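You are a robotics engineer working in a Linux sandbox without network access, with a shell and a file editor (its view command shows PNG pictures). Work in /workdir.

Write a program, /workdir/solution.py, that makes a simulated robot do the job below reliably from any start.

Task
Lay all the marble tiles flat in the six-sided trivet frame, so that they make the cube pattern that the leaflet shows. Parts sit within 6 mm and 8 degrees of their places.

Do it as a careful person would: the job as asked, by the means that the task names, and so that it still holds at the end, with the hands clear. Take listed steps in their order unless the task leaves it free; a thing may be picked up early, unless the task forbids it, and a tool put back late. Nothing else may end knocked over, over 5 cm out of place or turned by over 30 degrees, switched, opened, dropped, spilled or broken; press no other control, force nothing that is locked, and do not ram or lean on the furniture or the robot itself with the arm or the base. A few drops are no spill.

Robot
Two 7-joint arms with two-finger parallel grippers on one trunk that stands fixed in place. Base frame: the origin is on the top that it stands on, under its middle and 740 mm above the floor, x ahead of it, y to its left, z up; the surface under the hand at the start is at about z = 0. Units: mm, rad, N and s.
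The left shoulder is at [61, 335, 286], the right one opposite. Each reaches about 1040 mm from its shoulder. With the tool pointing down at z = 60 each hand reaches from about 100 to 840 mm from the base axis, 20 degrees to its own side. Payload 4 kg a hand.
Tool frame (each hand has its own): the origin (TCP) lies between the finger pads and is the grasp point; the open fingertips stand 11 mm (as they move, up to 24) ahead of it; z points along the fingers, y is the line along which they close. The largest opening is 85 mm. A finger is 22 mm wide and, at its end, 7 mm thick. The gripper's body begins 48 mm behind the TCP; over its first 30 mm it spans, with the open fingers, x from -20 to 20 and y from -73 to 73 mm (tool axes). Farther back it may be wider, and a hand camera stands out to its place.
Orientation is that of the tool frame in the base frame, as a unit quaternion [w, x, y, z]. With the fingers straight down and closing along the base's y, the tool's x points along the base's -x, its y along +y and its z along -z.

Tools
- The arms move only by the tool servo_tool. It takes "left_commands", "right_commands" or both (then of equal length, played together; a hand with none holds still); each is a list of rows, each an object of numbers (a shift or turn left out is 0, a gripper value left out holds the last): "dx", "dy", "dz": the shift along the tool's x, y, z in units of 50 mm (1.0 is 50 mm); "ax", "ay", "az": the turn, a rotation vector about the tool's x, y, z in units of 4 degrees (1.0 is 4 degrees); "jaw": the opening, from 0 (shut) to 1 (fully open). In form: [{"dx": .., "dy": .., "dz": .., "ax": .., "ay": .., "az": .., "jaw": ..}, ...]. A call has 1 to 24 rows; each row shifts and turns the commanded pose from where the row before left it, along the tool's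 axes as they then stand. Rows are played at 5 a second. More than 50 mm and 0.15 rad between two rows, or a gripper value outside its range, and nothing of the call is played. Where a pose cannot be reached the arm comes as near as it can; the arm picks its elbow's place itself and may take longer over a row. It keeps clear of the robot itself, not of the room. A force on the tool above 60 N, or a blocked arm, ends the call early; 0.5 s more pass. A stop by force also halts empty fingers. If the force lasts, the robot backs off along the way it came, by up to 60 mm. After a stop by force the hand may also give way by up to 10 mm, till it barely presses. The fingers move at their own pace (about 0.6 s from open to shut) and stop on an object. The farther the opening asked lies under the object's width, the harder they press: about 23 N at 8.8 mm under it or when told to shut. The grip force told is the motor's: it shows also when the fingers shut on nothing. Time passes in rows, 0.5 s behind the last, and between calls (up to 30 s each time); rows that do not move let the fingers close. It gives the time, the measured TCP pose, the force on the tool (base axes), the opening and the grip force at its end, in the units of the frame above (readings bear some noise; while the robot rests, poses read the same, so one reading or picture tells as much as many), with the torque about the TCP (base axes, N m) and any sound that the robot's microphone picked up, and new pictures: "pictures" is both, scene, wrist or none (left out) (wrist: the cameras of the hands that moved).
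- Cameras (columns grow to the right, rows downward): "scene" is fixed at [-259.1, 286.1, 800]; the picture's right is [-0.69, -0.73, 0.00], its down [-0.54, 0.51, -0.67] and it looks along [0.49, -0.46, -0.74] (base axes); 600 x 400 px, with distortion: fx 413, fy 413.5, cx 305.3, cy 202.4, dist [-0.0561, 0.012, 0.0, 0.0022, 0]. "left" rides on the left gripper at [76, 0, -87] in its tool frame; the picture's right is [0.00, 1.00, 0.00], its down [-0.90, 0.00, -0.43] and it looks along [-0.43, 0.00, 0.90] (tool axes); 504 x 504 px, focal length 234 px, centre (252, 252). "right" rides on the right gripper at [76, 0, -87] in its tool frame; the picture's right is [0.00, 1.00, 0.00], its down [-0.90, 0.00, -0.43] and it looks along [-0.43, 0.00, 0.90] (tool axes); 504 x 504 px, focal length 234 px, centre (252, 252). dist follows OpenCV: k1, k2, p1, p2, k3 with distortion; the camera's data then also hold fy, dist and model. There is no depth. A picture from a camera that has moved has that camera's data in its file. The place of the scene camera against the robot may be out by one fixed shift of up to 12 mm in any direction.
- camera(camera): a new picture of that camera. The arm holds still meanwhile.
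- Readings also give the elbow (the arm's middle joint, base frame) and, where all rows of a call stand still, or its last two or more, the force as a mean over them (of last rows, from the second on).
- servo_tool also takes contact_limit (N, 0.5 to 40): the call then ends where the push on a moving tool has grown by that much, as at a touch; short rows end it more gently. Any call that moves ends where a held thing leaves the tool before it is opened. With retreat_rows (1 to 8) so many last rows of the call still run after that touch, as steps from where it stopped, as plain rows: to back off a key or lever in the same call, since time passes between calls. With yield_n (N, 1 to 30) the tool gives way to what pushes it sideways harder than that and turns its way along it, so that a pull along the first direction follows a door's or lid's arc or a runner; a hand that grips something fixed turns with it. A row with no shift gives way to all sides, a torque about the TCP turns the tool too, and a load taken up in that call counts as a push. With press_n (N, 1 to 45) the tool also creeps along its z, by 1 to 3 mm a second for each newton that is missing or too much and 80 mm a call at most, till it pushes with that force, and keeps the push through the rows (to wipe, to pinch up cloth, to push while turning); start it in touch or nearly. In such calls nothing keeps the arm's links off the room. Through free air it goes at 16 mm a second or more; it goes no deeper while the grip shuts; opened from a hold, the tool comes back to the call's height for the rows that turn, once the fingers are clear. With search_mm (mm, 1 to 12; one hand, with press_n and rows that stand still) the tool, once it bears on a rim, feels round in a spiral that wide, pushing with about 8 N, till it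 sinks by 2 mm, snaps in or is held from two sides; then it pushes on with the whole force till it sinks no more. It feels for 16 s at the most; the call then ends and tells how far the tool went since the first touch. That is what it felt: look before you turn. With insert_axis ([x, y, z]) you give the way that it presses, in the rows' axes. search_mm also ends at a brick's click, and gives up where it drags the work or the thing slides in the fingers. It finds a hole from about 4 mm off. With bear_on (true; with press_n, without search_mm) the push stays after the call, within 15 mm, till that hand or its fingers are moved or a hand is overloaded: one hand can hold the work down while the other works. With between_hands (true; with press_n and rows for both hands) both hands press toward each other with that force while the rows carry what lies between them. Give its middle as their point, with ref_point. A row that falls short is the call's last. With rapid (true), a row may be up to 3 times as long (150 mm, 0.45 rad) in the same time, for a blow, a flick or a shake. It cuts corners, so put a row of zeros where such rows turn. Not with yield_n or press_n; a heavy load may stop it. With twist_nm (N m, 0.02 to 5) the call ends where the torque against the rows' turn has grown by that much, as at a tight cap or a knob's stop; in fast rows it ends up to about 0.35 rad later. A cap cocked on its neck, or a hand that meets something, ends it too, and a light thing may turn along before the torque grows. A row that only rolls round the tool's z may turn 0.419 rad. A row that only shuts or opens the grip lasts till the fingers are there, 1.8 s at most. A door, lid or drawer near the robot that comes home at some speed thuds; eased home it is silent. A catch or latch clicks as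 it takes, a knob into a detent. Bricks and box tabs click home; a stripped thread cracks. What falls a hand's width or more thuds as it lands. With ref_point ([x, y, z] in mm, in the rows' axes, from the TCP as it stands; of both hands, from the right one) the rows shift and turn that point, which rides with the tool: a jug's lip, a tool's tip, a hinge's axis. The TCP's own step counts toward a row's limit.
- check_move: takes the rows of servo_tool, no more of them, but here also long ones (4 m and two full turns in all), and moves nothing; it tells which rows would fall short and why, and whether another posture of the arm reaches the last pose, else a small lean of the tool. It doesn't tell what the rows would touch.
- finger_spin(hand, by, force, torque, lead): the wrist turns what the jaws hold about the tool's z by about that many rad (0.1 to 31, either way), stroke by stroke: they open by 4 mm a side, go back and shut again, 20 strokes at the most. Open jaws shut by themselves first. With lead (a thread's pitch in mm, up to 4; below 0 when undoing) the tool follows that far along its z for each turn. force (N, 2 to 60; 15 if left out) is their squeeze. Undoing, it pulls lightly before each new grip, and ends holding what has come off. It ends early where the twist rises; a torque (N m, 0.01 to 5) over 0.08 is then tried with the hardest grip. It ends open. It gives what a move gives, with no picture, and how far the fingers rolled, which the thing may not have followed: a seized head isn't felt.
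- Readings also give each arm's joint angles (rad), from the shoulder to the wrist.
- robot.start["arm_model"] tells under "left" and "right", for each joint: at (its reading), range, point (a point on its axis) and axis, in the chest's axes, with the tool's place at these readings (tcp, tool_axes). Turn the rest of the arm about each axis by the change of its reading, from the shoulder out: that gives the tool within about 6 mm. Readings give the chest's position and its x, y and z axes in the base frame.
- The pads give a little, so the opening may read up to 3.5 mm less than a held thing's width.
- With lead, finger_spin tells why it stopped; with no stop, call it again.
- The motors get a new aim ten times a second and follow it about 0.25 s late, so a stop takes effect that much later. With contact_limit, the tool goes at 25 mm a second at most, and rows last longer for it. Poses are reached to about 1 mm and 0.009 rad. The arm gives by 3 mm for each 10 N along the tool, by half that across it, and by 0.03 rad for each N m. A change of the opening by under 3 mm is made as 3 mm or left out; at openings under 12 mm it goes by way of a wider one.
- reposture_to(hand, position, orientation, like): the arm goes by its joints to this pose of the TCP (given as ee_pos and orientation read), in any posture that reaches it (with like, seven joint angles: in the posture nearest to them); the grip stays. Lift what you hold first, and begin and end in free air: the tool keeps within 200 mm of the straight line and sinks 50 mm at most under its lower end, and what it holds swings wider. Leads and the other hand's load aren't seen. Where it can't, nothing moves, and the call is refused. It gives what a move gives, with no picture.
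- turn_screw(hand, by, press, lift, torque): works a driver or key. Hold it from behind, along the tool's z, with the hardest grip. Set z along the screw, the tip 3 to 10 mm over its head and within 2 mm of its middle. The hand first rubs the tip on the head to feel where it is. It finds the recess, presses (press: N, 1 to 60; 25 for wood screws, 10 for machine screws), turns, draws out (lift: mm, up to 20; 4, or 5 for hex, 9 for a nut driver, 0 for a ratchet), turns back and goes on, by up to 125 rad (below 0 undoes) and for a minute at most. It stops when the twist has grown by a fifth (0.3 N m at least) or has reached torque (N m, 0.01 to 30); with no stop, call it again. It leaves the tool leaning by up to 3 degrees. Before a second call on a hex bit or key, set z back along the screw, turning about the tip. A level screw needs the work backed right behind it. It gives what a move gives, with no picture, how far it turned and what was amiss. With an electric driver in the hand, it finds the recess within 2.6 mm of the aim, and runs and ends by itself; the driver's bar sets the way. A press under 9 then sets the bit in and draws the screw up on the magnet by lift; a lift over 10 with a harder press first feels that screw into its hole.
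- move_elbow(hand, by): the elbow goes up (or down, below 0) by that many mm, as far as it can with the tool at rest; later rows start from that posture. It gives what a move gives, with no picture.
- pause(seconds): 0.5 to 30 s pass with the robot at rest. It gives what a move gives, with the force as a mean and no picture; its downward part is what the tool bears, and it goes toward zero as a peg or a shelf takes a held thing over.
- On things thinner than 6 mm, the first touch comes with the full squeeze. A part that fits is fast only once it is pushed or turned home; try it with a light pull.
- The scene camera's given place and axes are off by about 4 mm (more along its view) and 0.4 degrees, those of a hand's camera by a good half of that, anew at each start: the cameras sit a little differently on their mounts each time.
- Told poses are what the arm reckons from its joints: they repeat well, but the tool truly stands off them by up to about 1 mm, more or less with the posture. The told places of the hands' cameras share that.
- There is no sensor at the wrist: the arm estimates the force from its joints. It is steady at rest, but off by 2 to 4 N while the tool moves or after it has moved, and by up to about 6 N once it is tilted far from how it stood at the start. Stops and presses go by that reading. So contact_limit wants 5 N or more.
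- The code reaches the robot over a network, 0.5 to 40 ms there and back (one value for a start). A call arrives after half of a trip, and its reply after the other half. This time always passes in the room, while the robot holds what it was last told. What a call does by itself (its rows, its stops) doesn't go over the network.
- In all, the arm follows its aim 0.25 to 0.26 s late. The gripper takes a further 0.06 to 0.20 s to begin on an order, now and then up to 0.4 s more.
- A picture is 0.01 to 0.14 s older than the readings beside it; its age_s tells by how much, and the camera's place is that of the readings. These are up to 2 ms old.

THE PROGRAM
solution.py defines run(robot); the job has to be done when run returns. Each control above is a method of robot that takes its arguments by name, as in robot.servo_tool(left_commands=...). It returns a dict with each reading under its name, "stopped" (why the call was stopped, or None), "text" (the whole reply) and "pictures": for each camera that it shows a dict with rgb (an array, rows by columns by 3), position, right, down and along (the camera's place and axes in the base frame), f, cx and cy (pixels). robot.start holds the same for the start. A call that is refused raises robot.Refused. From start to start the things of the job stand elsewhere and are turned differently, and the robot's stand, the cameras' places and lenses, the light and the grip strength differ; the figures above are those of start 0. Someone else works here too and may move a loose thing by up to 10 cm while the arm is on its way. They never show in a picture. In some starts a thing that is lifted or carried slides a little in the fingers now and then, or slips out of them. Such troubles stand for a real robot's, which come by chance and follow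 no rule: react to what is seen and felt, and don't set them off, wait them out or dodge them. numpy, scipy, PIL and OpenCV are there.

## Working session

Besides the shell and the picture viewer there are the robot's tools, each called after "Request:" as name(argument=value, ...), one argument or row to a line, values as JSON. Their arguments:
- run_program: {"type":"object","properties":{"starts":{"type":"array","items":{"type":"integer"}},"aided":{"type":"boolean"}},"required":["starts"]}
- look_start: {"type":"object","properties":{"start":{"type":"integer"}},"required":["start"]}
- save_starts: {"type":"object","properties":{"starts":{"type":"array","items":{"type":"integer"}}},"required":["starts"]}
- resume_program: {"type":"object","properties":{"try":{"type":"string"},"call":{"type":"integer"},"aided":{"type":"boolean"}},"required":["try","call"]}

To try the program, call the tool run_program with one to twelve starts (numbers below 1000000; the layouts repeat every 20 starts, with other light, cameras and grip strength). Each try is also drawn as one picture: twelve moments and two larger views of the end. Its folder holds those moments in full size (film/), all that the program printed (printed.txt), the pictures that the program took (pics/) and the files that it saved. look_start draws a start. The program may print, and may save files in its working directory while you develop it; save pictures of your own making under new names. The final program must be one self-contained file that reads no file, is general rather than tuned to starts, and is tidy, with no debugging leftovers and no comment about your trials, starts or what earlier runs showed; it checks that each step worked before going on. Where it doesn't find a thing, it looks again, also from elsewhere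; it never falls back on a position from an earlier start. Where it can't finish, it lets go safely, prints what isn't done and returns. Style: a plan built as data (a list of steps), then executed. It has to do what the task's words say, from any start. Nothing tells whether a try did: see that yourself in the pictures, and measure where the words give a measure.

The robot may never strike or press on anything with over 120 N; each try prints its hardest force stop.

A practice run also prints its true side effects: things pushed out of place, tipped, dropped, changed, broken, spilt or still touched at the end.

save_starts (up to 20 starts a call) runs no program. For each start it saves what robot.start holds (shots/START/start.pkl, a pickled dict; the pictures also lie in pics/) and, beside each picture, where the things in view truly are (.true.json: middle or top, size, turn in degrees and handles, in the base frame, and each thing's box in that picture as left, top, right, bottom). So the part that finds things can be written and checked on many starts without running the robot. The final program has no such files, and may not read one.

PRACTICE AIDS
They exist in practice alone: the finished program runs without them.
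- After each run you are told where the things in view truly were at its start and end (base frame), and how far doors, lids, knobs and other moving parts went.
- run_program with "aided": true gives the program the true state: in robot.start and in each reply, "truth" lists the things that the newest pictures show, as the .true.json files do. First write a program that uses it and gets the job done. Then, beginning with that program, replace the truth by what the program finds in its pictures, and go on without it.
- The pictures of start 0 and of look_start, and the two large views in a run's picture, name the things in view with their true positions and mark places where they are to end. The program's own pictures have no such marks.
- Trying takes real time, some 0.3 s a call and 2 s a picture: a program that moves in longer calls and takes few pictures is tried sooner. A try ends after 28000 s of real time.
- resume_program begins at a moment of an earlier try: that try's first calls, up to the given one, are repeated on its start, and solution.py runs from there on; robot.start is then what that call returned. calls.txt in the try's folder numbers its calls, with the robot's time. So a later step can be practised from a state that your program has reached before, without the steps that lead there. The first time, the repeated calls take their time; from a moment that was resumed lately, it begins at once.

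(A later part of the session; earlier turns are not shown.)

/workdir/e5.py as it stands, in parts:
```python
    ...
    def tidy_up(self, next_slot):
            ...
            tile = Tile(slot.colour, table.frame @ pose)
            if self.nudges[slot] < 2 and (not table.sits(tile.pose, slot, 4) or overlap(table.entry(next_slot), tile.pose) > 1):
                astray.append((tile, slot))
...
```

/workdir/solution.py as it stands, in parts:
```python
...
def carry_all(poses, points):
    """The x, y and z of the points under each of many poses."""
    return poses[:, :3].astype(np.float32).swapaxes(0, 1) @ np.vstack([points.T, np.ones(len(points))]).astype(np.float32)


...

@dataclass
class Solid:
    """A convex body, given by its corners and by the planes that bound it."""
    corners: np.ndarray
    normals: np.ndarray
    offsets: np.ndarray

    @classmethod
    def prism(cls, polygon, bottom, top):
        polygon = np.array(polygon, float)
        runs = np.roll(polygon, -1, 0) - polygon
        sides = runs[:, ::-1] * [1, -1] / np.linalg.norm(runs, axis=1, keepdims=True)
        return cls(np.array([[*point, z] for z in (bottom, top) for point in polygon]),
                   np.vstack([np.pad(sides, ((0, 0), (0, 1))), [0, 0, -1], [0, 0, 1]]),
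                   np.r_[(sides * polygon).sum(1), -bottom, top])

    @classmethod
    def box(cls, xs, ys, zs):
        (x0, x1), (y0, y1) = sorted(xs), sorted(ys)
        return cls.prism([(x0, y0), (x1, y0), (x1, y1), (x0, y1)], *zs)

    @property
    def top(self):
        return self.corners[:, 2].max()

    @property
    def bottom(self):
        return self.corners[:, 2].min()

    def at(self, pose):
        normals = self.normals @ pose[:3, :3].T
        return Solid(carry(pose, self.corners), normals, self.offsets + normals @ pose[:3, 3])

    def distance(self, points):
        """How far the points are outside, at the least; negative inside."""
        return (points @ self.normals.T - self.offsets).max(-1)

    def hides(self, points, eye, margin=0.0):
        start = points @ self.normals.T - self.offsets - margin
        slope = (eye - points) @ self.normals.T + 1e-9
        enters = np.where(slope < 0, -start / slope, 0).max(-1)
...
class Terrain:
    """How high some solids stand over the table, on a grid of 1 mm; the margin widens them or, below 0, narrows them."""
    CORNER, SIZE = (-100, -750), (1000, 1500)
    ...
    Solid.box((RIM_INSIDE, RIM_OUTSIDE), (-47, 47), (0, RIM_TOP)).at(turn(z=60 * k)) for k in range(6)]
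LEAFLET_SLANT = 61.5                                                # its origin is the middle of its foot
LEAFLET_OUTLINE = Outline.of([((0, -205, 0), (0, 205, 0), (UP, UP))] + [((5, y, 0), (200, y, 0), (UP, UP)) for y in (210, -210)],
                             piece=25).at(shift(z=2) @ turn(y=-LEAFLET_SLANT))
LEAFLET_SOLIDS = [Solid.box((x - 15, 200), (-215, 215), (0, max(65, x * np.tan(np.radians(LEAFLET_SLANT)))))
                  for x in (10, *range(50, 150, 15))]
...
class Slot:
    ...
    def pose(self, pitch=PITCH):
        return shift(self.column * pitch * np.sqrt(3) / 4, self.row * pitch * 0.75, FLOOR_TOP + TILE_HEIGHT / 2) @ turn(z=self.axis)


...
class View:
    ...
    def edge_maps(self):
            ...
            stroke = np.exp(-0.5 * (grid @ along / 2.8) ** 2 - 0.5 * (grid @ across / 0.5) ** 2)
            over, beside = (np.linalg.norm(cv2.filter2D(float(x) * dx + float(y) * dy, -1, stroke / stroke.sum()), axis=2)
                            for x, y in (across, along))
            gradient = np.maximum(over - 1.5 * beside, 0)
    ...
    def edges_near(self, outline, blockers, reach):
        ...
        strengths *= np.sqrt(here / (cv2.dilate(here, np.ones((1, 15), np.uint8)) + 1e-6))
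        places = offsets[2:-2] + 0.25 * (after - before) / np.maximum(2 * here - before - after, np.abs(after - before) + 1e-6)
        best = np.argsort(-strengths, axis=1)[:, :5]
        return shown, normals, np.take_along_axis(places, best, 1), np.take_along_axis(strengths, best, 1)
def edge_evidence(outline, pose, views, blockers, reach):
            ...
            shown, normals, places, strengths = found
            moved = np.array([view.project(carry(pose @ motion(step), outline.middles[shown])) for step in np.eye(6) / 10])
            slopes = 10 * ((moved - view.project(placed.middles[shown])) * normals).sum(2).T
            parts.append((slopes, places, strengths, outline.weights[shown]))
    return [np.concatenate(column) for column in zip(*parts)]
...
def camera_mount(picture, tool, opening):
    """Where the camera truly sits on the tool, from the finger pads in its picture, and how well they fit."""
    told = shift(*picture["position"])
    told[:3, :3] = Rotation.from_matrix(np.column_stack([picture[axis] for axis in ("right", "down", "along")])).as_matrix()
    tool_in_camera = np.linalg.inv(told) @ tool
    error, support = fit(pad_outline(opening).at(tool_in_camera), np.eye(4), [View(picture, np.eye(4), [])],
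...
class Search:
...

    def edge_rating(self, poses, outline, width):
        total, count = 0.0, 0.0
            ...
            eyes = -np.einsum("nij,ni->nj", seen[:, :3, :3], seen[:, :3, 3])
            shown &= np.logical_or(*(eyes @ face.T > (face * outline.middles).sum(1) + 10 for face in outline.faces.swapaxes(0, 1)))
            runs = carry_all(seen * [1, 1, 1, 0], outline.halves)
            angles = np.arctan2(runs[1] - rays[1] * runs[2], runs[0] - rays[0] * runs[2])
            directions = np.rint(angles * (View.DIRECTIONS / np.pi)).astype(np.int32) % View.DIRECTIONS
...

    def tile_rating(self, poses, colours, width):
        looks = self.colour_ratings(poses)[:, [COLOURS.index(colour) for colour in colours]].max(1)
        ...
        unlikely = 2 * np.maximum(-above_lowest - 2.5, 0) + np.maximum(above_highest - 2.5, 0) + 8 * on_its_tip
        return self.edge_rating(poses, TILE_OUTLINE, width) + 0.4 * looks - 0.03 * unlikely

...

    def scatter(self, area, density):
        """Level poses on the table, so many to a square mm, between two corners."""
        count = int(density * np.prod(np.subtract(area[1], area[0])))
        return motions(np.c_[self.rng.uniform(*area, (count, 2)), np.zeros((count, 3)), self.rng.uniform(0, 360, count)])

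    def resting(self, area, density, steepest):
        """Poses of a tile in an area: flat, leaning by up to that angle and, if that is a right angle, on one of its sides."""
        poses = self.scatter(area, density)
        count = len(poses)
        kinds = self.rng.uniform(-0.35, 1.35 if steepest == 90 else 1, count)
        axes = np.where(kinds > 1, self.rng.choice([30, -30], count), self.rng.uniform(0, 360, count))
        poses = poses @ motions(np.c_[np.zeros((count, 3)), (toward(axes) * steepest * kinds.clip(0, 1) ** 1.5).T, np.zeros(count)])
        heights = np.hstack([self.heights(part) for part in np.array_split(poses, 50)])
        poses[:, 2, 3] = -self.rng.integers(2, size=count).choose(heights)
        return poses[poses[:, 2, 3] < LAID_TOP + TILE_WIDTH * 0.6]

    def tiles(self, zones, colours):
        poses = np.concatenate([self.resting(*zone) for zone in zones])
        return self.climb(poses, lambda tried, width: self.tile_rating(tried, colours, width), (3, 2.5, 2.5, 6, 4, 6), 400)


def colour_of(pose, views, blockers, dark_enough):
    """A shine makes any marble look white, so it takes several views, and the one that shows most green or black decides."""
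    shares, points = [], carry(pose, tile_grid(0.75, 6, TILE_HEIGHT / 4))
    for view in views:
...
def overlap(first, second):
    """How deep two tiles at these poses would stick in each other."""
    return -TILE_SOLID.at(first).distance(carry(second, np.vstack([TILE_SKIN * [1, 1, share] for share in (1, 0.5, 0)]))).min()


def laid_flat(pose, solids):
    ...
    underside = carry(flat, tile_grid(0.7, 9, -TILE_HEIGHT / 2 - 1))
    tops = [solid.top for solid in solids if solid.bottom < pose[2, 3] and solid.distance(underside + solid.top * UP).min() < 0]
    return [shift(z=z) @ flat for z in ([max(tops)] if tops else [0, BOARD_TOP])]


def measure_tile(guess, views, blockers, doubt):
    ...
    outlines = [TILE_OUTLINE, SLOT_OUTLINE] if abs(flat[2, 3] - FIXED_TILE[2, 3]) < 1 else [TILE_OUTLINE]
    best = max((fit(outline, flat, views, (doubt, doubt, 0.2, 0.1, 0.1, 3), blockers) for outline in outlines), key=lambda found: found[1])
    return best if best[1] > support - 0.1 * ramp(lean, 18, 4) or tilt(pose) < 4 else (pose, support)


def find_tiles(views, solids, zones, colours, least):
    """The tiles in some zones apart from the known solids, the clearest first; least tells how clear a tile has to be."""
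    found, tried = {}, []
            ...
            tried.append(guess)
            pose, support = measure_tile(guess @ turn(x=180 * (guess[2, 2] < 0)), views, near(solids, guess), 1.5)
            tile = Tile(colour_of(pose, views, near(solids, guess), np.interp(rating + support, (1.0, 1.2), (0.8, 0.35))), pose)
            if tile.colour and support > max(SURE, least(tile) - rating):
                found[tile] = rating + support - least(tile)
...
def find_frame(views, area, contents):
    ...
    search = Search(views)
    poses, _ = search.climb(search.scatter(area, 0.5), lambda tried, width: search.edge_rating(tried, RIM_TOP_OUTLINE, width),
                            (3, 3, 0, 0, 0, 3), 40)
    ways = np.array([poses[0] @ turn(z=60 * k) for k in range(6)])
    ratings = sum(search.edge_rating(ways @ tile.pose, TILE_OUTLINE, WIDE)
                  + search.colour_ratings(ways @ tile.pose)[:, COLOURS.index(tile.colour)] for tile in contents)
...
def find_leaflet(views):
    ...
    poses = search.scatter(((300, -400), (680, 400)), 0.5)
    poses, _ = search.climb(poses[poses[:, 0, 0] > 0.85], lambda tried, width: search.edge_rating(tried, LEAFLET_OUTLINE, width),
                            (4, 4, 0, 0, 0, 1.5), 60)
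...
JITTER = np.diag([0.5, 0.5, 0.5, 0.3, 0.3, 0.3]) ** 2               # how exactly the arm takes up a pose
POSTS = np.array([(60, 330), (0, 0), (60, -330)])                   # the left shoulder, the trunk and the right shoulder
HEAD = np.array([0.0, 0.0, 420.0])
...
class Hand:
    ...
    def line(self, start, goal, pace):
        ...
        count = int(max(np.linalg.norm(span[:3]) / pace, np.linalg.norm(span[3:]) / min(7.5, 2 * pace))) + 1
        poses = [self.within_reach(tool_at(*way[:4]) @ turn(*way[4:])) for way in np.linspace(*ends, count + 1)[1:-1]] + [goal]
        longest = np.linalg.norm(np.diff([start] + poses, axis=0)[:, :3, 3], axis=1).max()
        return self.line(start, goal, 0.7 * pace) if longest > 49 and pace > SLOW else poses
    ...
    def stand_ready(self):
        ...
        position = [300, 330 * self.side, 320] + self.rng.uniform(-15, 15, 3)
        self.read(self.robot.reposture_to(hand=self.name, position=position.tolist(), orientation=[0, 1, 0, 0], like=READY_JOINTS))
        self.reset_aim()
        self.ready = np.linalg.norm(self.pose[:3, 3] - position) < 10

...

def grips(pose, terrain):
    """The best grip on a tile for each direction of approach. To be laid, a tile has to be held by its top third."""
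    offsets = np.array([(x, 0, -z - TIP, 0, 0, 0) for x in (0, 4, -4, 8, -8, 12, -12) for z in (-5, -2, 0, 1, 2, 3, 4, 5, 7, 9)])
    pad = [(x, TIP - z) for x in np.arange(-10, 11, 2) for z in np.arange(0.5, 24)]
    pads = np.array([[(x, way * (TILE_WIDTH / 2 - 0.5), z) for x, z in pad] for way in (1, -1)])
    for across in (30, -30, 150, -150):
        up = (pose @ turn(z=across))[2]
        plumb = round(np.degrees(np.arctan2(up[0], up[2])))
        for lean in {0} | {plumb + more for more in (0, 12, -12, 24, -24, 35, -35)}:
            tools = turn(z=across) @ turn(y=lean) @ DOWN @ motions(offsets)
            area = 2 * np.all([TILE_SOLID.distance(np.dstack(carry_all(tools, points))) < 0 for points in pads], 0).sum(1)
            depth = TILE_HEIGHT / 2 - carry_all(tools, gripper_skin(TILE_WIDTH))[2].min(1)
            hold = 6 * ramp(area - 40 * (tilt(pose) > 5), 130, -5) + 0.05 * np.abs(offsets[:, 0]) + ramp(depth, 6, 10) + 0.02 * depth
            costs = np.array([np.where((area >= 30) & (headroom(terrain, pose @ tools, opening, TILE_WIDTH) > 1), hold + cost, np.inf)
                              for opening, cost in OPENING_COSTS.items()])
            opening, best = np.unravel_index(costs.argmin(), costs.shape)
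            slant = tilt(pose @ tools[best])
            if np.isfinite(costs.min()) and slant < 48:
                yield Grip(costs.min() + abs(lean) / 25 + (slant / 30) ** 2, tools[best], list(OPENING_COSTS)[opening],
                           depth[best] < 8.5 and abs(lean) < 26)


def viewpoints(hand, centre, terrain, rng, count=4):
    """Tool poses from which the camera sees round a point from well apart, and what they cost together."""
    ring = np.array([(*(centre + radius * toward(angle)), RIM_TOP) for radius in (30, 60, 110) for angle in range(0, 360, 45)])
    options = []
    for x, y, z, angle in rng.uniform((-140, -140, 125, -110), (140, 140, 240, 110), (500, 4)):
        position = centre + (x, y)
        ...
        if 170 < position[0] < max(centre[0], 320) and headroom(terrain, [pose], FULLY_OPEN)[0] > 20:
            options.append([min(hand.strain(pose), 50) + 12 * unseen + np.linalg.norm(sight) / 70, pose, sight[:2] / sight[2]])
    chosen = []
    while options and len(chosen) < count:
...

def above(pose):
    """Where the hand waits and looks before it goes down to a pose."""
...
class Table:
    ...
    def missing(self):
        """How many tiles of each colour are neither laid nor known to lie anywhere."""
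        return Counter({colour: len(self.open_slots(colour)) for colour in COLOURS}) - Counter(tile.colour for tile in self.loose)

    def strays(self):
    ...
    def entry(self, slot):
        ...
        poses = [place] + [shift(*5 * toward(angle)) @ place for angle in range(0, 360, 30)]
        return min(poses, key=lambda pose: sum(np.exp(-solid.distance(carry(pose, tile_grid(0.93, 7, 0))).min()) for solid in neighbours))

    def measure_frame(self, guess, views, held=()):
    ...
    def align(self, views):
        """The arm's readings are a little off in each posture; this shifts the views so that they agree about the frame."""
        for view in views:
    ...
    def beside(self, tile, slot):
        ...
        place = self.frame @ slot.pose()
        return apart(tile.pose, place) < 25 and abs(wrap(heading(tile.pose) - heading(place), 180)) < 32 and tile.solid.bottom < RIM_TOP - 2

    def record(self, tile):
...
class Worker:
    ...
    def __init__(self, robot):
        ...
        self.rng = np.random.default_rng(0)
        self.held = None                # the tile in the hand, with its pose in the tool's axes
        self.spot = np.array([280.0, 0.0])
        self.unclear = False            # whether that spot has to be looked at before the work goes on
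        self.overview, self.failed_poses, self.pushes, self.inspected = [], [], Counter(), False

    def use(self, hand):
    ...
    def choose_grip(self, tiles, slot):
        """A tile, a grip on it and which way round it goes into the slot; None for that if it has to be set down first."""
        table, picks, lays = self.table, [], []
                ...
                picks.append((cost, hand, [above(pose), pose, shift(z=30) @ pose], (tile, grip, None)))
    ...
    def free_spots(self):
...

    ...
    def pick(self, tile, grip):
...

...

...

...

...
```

```bash
cd /workdir && cp -r src src_014 && cat > e11.py <<'E'
from ed import *
# geometry
rep('''    return poses[:, :3].astype(np.float32).swapaxes(0, 1) @ np.vstack([points.T, np.ones(len(points))]).astype(np.float32)
''','''    columns = np.vstack([points.T, np.ones(len(points))])
    return poses[:, :3].astype(np.float32).swapaxes(0, 1) @ columns.astype(np.float32)
''')
rep('''    """How high some solids stand over the table, on a grid of 1 mm; the margin widens them or, below 0, narrows them."""''',
'''    """How high some solids stand over the table, on a 1 mm grid; the margin widens them or, below 0, narrows them."""''')
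rep('''    def hides(self, points, eye, margin=0.0):
        start = points @ self.normals.T - self.offsets - margin
''','''    def hides(self, points, eye):
        start = points @ self.normals.T - self.offsets
''')
between("LEAFLET_SLANT = 61.5","LEAFLET_SOLIDS",'''LEAFLET_SLANT = 61.5                                                # its origin is the middle of its foot
LEAFLET_EDGES = [((0, -205, 0), (0, 205, 0)), ((5, 210, 0), (200, 210, 0)), ((5, -210, 0), (200, -210, 0))]
LEAFLET_OUTLINE = Outline.of([(*edge, (UP, UP)) for edge in LEAFLET_EDGES], 25).at(shift(z=2) @ turn(y=-LEAFLET_SLANT))
''')
rep('''        return shift(self.column * pitch * np.sqrt(3) / 4, self.row * pitch * 0.75, FLOOR_TOP + TILE_HEIGHT / 2) @ turn(z=self.axis)
''','''        x, y = self.column * pitch * np.sqrt(3) / 4, self.row * pitch * 0.75
        return shift(x, y, FLOOR_TOP + TILE_HEIGHT / 2) @ turn(z=self.axis)
''')
# seeing
rep('''            over, beside = (np.linalg.norm(cv2.filter2D(float(x) * dx + float(y) * dy, -1, stroke / stroke.sum()), axis=2)
''','''            stroke /= stroke.sum()
            over, beside = (np.linalg.norm(cv2.filter2D(float(x) * dx + float(y) * dy, -1, stroke), axis=2)
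''')
rep('''        places = offsets[2:-2] + 0.25 * (after - before) / np.maximum(2 * here - before - after, np.abs(after - before) + 1e-6)
''','''        sharpness = np.maximum(2 * here - before - after, np.abs(after - before) + 1e-6)
        places = offsets[2:-2] + 0.25 * (after - before) / sharpness
''')
rep('''            moved = np.array([view.project(carry(pose @ motion(step), outline.middles[shown])) for step in np.eye(6) / 10])
            slopes = 10 * ((moved - view.project(placed.middles[shown])) * normals).sum(2).T
''','''            moved = np.array([carry(pose @ motion(step), outline.middles[shown]) for step in np.eye(6) / 10])
            slopes = 10 * ((view.project(moved) - view.project(placed.middles[shown])) * normals).sum(2).T
''')
rep('''    told = shift(*picture["position"])
    told[:3, :3] = Rotation.from_matrix(np.column_stack([picture[axis] for axis in ("right", "down", "along")])).as_matrix()
''','''    told, axes = shift(*picture["position"]), np.column_stack([picture["right"], picture["down"], picture["along"]])
    told[:3, :3] = Rotation.from_matrix(axes).as_matrix()
''')
# finding
rep('''            shown &= np.logical_or(*(eyes @ face.T > (face * outline.middles).sum(1) + 10 for face in outline.faces.swapaxes(0, 1)))
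''','''            shown &= np.logical_or(*(eyes @ face.T > (face * outline.middles).sum(1) + 10
                                     for face in outline.faces.swapaxes(0, 1)))
''')
rep('''    def edge_rating(self, poses, outline, width):''','''    def edge_rating(self, outline, poses, width):''')
rep('''    def tile_rating(self, poses, colours, width):''','''    def tile_rating(self, colours, poses, width):''')
rep("self.edge_rating(poses, TILE_OUTLINE, width)","self.edge_rating(TILE_OUTLINE, poses, width)")
between("    def scatter(self","def colour_of",'''    def scatter(self, area, density):
        """Level poses on the table, so many to a square mm, between two corners."""
        count = int(density * np.prod(np.subtract(area[1], area[0])))
        places, headings = self.rng.uniform(*area, (count, 2)), self.rng.uniform(0, 360, count)
        return motions(np.c_[places, np.zeros((count, 3)), headings])

    def resting(self, area, density, steepest):
        """Poses of a tile in an area: flat, leaning by up to that angle and, if it is 90, standing on a side."""
        poses = self.scatter(area, density)
        count = len(poses)
        kinds = self.rng.uniform(-0.35, 1.35 if steepest == 90 else 1, count)
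        axes = np.where(kinds > 1, self.rng.choice([30, -30], count), self.rng.uniform(0, 360, count))
        leans = toward(axes) * steepest * kinds.clip(0, 1) ** 1.5
        poses = poses @ motions(np.c_[np.zeros((count, 3)), leans.T, np.zeros(count)])
        heights = np.hstack([self.heights(part) for part in np.array_split(poses, 50)])
        poses[:, 2, 3] = -self.rng.integers(2, size=count).choose(heights)
        return poses[poses[:, 2, 3] < LAID_TOP + TILE_WIDTH * 0.6]

    def tiles(self, zones, colours):
        poses = np.concatenate([self.resting(*zone) for zone in zones])
        return self.climb(poses, partial(self.tile_rating, colours), (3, 2.5, 2.5, 6, 4, 6), 400)


''')
rep('''    """A shine makes any marble look white, so it takes several views, and the one that shows most green or black decides."""''',
'''    """A shine makes any marble look white, so of several views the one that shows most green or black decides."""''')
rep('''    return -TILE_SOLID.at(first).distance(carry(second, np.vstack([TILE_SKIN * [1, 1, share] for share in (1, 0.5, 0)]))).min()
''','''    points = np.vstack([TILE_SKIN * [1, 1, share] for share in (1, 0.5, 0)])
    return -TILE_SOLID.at(first).distance(carry(second, points)).min()
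''')
rep('''    tops = [solid.top for solid in solids if solid.bottom < pose[2, 3] and solid.distance(underside + solid.top * UP).min() < 0]
''','''    tops = [solid.top for solid in solids
            if solid.bottom < pose[2, 3] and solid.distance(underside + solid.top * UP).min() < 0]
''')
rep('''    best = max((fit(outline, flat, views, (doubt, doubt, 0.2, 0.1, 0.1, 3), blockers) for outline in outlines), key=lambda found: found[1])
''','''    best = max((fit(outline, flat, views, (doubt, doubt, 0.2, 0.1, 0.1, 3), blockers) for outline in outlines),
               key=lambda found: found[1])
''')
rep('''    """The tiles in some zones apart from the known solids, the clearest first; least tells how clear a tile has to be."""''',
'''    """The tiles in some zones that aren't known yet, the clearest first; least tells how clear a tile has to be."""''')
rep('''            pose, support = measure_tile(guess @ turn(x=180 * (guess[2, 2] < 0)), views, near(solids, guess), 1.5)
            tile = Tile(colour_of(pose, views, near(solids, guess), np.interp(rating + support, (1.0, 1.2), (0.8, 0.35))), pose)
''','''            blockers = near(solids, guess)
            pose, support = measure_tile(guess @ turn(x=180 * (guess[2, 2] < 0)), views, blockers, 1.5)
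            dark_enough = np.interp(rating + support, (1.0, 1.2), (0.8, 0.35))      # a faint outline may be a shadow
            tile = Tile(colour_of(pose, views, blockers, dark_enough), pose)
''')
rep('''    poses, _ = search.climb(search.scatter(area, 0.5), lambda tried, width: search.edge_rating(tried, RIM_TOP_OUTLINE, width),
''','''    poses, _ = search.climb(search.scatter(area, 0.5), partial(search.edge_rating, RIM_TOP_OUTLINE),
''')
rep("search.edge_rating(ways @ tile.pose, TILE_OUTLINE, WIDE)","search.edge_rating(TILE_OUTLINE, ways @ tile.pose, WIDE)")
rep('''lambda tried, width: search.edge_rating(tried, LEAFLET_OUTLINE, width),''','''partial(search.edge_rating, LEAFLET_OUTLINE),''')
# moving
rep('''POSTS = np.array([(60, 330), (0, 0), (60, -330)])                   # the left shoulder, the trunk and the right shoulder''',
'''POSTS = np.array([(60, 330), (0, 0), (60, -330)])                   # left shoulder, trunk and right shoulder''')
rep('''        poses = [self.within_reach(tool_at(*way[:4]) @ turn(*way[4:])) for way in np.linspace(*ends, count + 1)[1:-1]] + [goal]
''','''        ways = np.linspace(*ends, count + 1)[1:-1]
        poses = [self.within_reach(tool_at(*way[:4]) @ turn(*way[4:])) for way in ways] + [goal]
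''')
rep('''        self.read(self.robot.reposture_to(hand=self.name, position=position.tolist(), orientation=[0, 1, 0, 0], like=READY_JOINTS))
''','''        self.read(self.robot.reposture_to(hand=self.name, position=position.tolist(), orientation=[0, 1, 0, 0],
                                          like=READY_JOINTS))
''')
# choosing
between("def grips(pose","def viewpoints",'''def grips(pose, terrain):
    """The best grip on a tile for each direction of approach. To be laid, a tile has to be held by its upper half."""
    offsets = np.array([(x, 0, -z - TIP, 0, 0, 0)
                        for x in (0, 4, -4, 8, -8, 12, -12) for z in (-5, -2, 0, 1, 2, 3, 4, 5, 7, 9)])
    pad = [(x, TIP - z) for x in np.arange(-10, 11, 2) for z in np.arange(0.5, 24)]
    pads = np.array([[(x, way * (TILE_WIDTH / 2 - 0.5), z) for x, z in pad] for way in (1, -1)])
    for across in (30, -30, 150, -150):
        up = (pose @ turn(z=across))[2]
        plumb = round(np.degrees(np.arctan2(up[0], up[2])))
        for lean in {0} | {plumb + more for more in (0, 12, -12, 24, -24, 35, -35)}:
            tools = turn(z=across) @ turn(y=lean) @ DOWN @ motions(offsets)
            touching = [TILE_SOLID.distance(np.dstack(carry_all(tools, points))) < 0 for points in pads]
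            area = 2 * np.all(touching, axis=0).sum(1)
            depth = TILE_HEIGHT / 2 - carry_all(tools, gripper_skin(TILE_WIDTH))[2].min(1)
            hold = (6 * ramp(area - 40 * (tilt(pose) > 5), 130, -5) + 0.05 * np.abs(offsets[:, 0])
                    + ramp(depth, 6, 10) + 0.02 * depth)
            hold[area < 30] = np.inf
            costs = np.array([np.where(headroom(terrain, pose @ tools, opening, TILE_WIDTH) > 1, hold + cost, np.inf)
                              for opening, cost in OPENING_COSTS.items()])
            opening, best = np.unravel_index(costs.argmin(), costs.shape)
            slant = tilt(pose @ tools[best])
            if np.isfinite(costs.min()) and slant < 48:
                yield Grip(costs.min() + abs(lean) / 25 + (slant / 30) ** 2, tools[best], list(OPENING_COSTS)[opening],
                           depth[best] < 8.5 and abs(lean) < 26)


''')
rep('''    ring = np.array([(*(centre + radius * toward(angle)), RIM_TOP) for radius in (30, 60, 110) for angle in range(0, 360, 45)])
''','''    ring = np.array([(*(centre + radius * toward(angle)), RIM_TOP)
                     for radius in (30, 60, 110) for angle in range(0, 360, 45)])
''')
rep('''            options.append([min(hand.strain(pose), 50) + 12 * unseen + np.linalg.norm(sight) / 70, pose, sight[:2] / sight[2]])
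''','''            cost = min(hand.strain(pose), 50) + 12 * unseen + np.linalg.norm(sight) / 70
            options.append([cost, pose, sight[:2] / sight[2]])
''')
# keeping track
rep('''        return Counter({colour: len(self.open_slots(colour)) for colour in COLOURS}) - Counter(tile.colour for tile in self.loose)
''','''        needed = Counter(slot.colour for slot in PATTERN if slot not in self.laid)
        return needed - Counter(tile.colour for tile in self.loose)
''')
rep('''        return min(poses, key=lambda pose: sum(np.exp(-solid.distance(carry(pose, tile_grid(0.93, 7, 0))).min()) for solid in neighbours))
''','''        gaps = [[solid.distance(carry(pose, tile_grid(0.93, 7, 0))).min() for solid in neighbours] for pose in poses]
        return poses[np.exp(-np.array(gaps)).sum(1).argmin()]
''')
rep('''        """The arm's readings are a little off in each posture; this shifts the views so that they agree about the frame."""''',
'''        """Shifts the views so that they agree about the frame: the arm's readings are a little off in each posture."""''')
rep('''        return apart(tile.pose, place) < 25 and abs(wrap(heading(tile.pose) - heading(place), 180)) < 32 and tile.solid.bottom < RIM_TOP - 2
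''','''        turned = abs(wrap(heading(tile.pose) - heading(place), 180))
        return apart(tile.pose, place) < 25 and turned < 32 and tile.solid.bottom < RIM_TOP - 2
''')
# working
rep('''        """A tile, a grip on it and which way round it goes into the slot; None for that if it has to be set down first."""''',
'''        """A tile, a grip on it and which way round it goes into the slot; no way if it has to be set down first."""''')
rep('''        easiest, beside_slot = min((pick[0] for pick in picks), default=0), Terrain(table.frame_solids(table.frame) + table.leaflet, 2)
''','''        easiest = min((pick[0] for pick in picks), default=0)
        beside_slot = Terrain(table.frame_solids(table.frame) + table.leaflet, 2)
''')
rep('''        self.held = Tile(tile.colour, shift(along, 0, down + TIP) @ turn(y=pitch) @ shift(z=-TIP) @ np.linalg.inv(grip.tool))
''','''        self.held = Tile(tile.colour, slide(along, down, pitch) @ np.linalg.inv(grip.tool))
''')
rep('''        pads, in_pads = self.hand.pose @ shift(z=TIP), shift(z=-TIP) @ self.held.pose
        fits = [fit(TILE_OUTLINE.at(in_pads), pads, [view], (4, 0.4, down, 0.3, pitch, 0.4), near(self.table.solids(), pads))
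''','''        pads, outline = self.hand.pose @ shift(z=TIP), TILE_OUTLINE.at(shift(z=-TIP) @ self.held.pose)
        fits = [fit(outline, pads, [view], (4, 0.4, down, 0.3, pitch, 0.4), near(self.table.solids(), pads))
''')
rep("(shift(along, 0, down + TIP) @ turn(y=pitch) @ in_pads)[:3, 3]","(slide(along, down, pitch) @ self.held.pose)[:3, 3]")
rep("        self.held.pose = shift(along, 0, down + TIP) @ turn(y=pitch) @ in_pads\n","        self.held.pose = slide(along, down, pitch) @ self.held.pose\n")
rep('''def above(pose):''','''def slide(along, down, pitch):
    """What a tile can do between the pads, as a motion in the tool's axes."""
    return shift(along, 0, down + TIP) @ turn(y=pitch) @ shift(z=-TIP)


def above(pose):''')
between("        last = max(1.0, 1.2 - headroom","    def insert",'''        terrain = Terrain(self.table.frame_solids(frame), 2)
        last = max(1.0, 1.2 - headroom(terrain, [place @ tool], RELEASE_OPENING, TILE_WIDTH)[0])
        over_rim = max(last, RIM_TOP - FLOOR_TOP + 4)
        stations = [(self.table.entry(slot), over_rim, SLOW), (snug, over_rim, CREEP),
                    (snug, max(last, 7), SLOW), (place, last, CREEP)]
        return [(shift(z=height) @ pose @ tool, pace) for pose, height, pace in stations]

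''')
rep('''            self.bring((at_height(legs[0][0], hand.aim[2, 3]), SLOW), *[(stray @ pose, pace) for pose, pace in legs], contact_limit=10)
''','''            self.bring((at_height(legs[0][0], hand.aim[2, 3]), SLOW), *[(stray @ pose, pace) for pose, pace in legs],
                       contact_limit=10)
''')
rep('''            options.append((cost + hand.strain(pose) + apart(pose, hand.pose) / 300
                            + min(other.strain(tool_at(*spot[:2, 3], 40, other.outward(spot[:2, 3]))) for other in self.hands),
                            hand, [shift(z=30) @ hand.aim, shift(z=40) @ pose, pose], pose))
''','''            cost += hand.strain(pose) + apart(pose, hand.pose) / 300
            cost += min(taker.strain(tool_at(*spot, 40, taker.outward(spot))) for taker in self.hands)
            options.append((cost, hand, [shift(z=30) @ hand.aim, shift(z=40) @ pose, pose], pose))
''')
rep("hand.outward(spot[:2, 3]) + angle","hand.outward(spot) + angle")
rep("pose = spot @ shift(*-corners[:, :2].mean(0), -corners[:, 2].min()) @ pose","pose = shift(*spot - corners[:, :2].mean(0), -corners[:, 2].min()) @ pose")
rep("yield np.median(unevenness) / 10 + abs(y) / 150, shift(x, y)","yield np.median(unevenness) / 10 + abs(y) / 150, np.array([x, y])")
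between("    def plan_push","    def plan_homing",'''    def plan_push(self, tile, goals):
        """Where the shut fingers start, touch and end to push a tile to the first of the level goals that they can."""
        options = [(cost + hand.strain(start) + self.reluctance(start), hand, [above(start), start, end],
                    (start, touch, end))
                   for cost, start, touch, end in pushes(tile, goals, self.table.solids(but=tile))
                   for hand in self.hands]
        return self.first_reachable(options)

''')
rep('''def viewpoints(''','''def pushes(tile, goals, solids):
    """The ways for the shut fingers to push a tile to each goal: a cost, and where they start, touch and end."""
    wide, narrow = Terrain(solids, 1), Terrain(solids, -4)
    for rank, goal in enumerate(goals):
        level = shift(*tile.pose[:2, 3], goal[2, 3]) @ turn(z=heading(tile.pose))
        step = step_between(level, goal)
        x, y, z = carry_all(level @ motions(np.linspace(step * (tilt(tile.pose) > 6), step, 6)), TILE_SKIN)
        if (narrow.under(x, y) - z).max() > 4:
            continue
        for across, along, way in itertools.product((30, -30, 150, -150), (0, 5, 10, 15, 20), (0, 180)):
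            side = turn(z=across) @ shift(along * np.sign(wrap(across, 180)), -TILE_WIDTH / 2)
            finger = shift(0, -6.7, 3 + fingertip(0)) @ turn(z=way) @ DOWN
            juts = -carry(np.linalg.inv(level @ side), tile.solid.corners)[:, 1].min()
            poses = [level @ side @ shift(y=-juts - gap) @ finger for gap in (3.5, 0)] + [goal @ side @ finger]
            start, touch, end = shift(z=max(0, 1.2 - headroom(wide, poses, 0).min())) @ poses
            contact = (tile.pose @ side @ shift(z=TILE_HEIGHT / 2))[2, 3] - (start[2, 3] - fingertip(0))
            square = toward(across + 90) @ step[:2] / np.linalg.norm(step[:2])
            if square > 0.65 and contact > 3:
                yield 3 * rank - 3 * square + abs(along - 5) / 8, start, touch, end


def viewpoints(''')
rep('''        poses = self.plan_push(tile, [shift(*18 * toward(angle)) @ level for angle in self.rng.permutation(range(0, 360, 15))])
''','''        angles = self.rng.permutation(range(0, 360, 15))
        poses = self.plan_push(tile, [shift(*18 * toward(angle)) @ level for angle in angles])
''')
rep('''        tiles = [tile for tile in tiles if not table.lying_on(tile)] or [other for tile in tiles for other in table.lying_on(tile)]
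''','''        covering = [other for tile in tiles for other in table.lying_on(tile)]
        tiles = [tile for tile in tiles if not table.lying_on(tile)] or covering
''')
rep('''        if self.push_home(*strays, steepest=6) if strays else self.tidy_up(slot):
            return
''','''        pushed = self.push_home(strays[0], steepest=6) if strays else self.tidy_up(slot)
        if pushed:
            return
''')
rep('''        if not choice:
            return self.shove(self.rng.choice(tiles))
''','''        if not choice:
            self.shove(self.rng.choice(tiles))
            return
''')
rep('''        self.spot = np.array([280.0, 0.0])
        self.unclear = False            # whether that spot has to be looked at before the work goes on
        self.overview, self.failed_poses, self.pushes, self.inspected = [], [], Counter(), False
''','''        self.spot = np.mean(WHOLE_TABLE, axis=0)        # where the hand was last at work
        self.unclear = False                            # whether that spot has to be looked at before the work goes on
        self.overview, self.failed_poses, self.nudges, self.inspected = [], [], Counter(), False
''')
rep('''        self.held = None                # the tile''','''        self.held = None                                # the tile''')
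rep("self.pushes[slot]","self.nudges[slot]",2)
between("@dataclass\nclass Step:",None,'''@dataclass
class Step:
    name: str
    act: Callable
    done: Callable
    tries: int
    possible: Callable = lambda: True


def make_plan(worker):
    table = worker.table

    def frame_found():
        return table.frame is not None

    return [
        *(Step(f"bring the {hand.name} arm into its working posture", hand.stand_ready,
               done=lambda hand=hand: hand.ready, tries=3) for hand in worker.hands),
        Step("find the frame and the tiles", worker.survey, done=frame_found, tries=4),
        *(Step(f"lay tile {number} ({slot.colour})", partial(worker.fill, slot),
               done=lambda slot=slot: slot in table.laid, tries=12, possible=frame_found)
          for number, slot in enumerate(PATTERN, 1)),
        Step("inspect the pattern", worker.inspect, done=lambda: worker.inspected, tries=4, possible=frame_found),
        Step("take the hands away", worker.withdraw, done=lambda: all(hand.parked for hand in worker.hands), tries=3),
    ]


def run(robot):
    """Works on the first step that isn't done, again and again, so a step that comes undone is taken up anew."""
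    plan = make_plan(Worker(robot))
    while step := next((step for step in plan if step.tries and step.possible() and not step.done()), None):
        step.tries -= 1
        try:
            step.act()
        except (Mishap, robot.Refused) as trouble:
            print(f"{step.name}: {trouble}")
            note('MISHAP', step.name, trouble)  # DEV
    undone = [step.name for step in plan if not step.done()]
    print("Not done: " + "; ".join(undone) if undone else "All tiles lie in the frame in the cube pattern.")
''')
E
python e11.py && ./mk.sh final && python lint.py; python - <<'E'
import runpy
m=runpy.run_path('/workdir/solution.py'); s=m['Step']('a',None,None,1); print(s.possible())
E
sh rb.sh 013
```

```text
True
30
013_start19_074 | F0.75 | ok black z23 t0 d37 f38 -> e1.1 t0 r0.51 s0.82 black | PH#1 [327. 52. 35.] t14 r0.38 s0.65 black (([0. , 0. , 0.99]),)
013_start20_093 | F0.78 | ok white z23 t0 d1 f38 -> e0.8 t0 r0.68 s0.84 white | PH#1 [245. 105. 35.] t9 r0.42 s0.57 white (([1., 0., 0.]),) | PH#2 [328. -64. 34.] t10 r0.37 s0.61 white (([1., 0., 0.]),)
013_start20_118 | F0.72 | ok black z17 t0 d7 f212 -> e1.2 t0 r0.63 s0.8 black | PH#1 [294. -5. 40.] t12 r0.50 s0.74 black (([0. , 0. , 0.98]),)
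013_start21_025 | F0.72 | MISS green z34 t75 d4 f70 -> e1.3 t74 r0.40 s0.62 green(([0.6 , 0.76, 0.26]),)
```

```bash
cd /workdir && ./mk.sh inj.py
```

```text
(no output)
```

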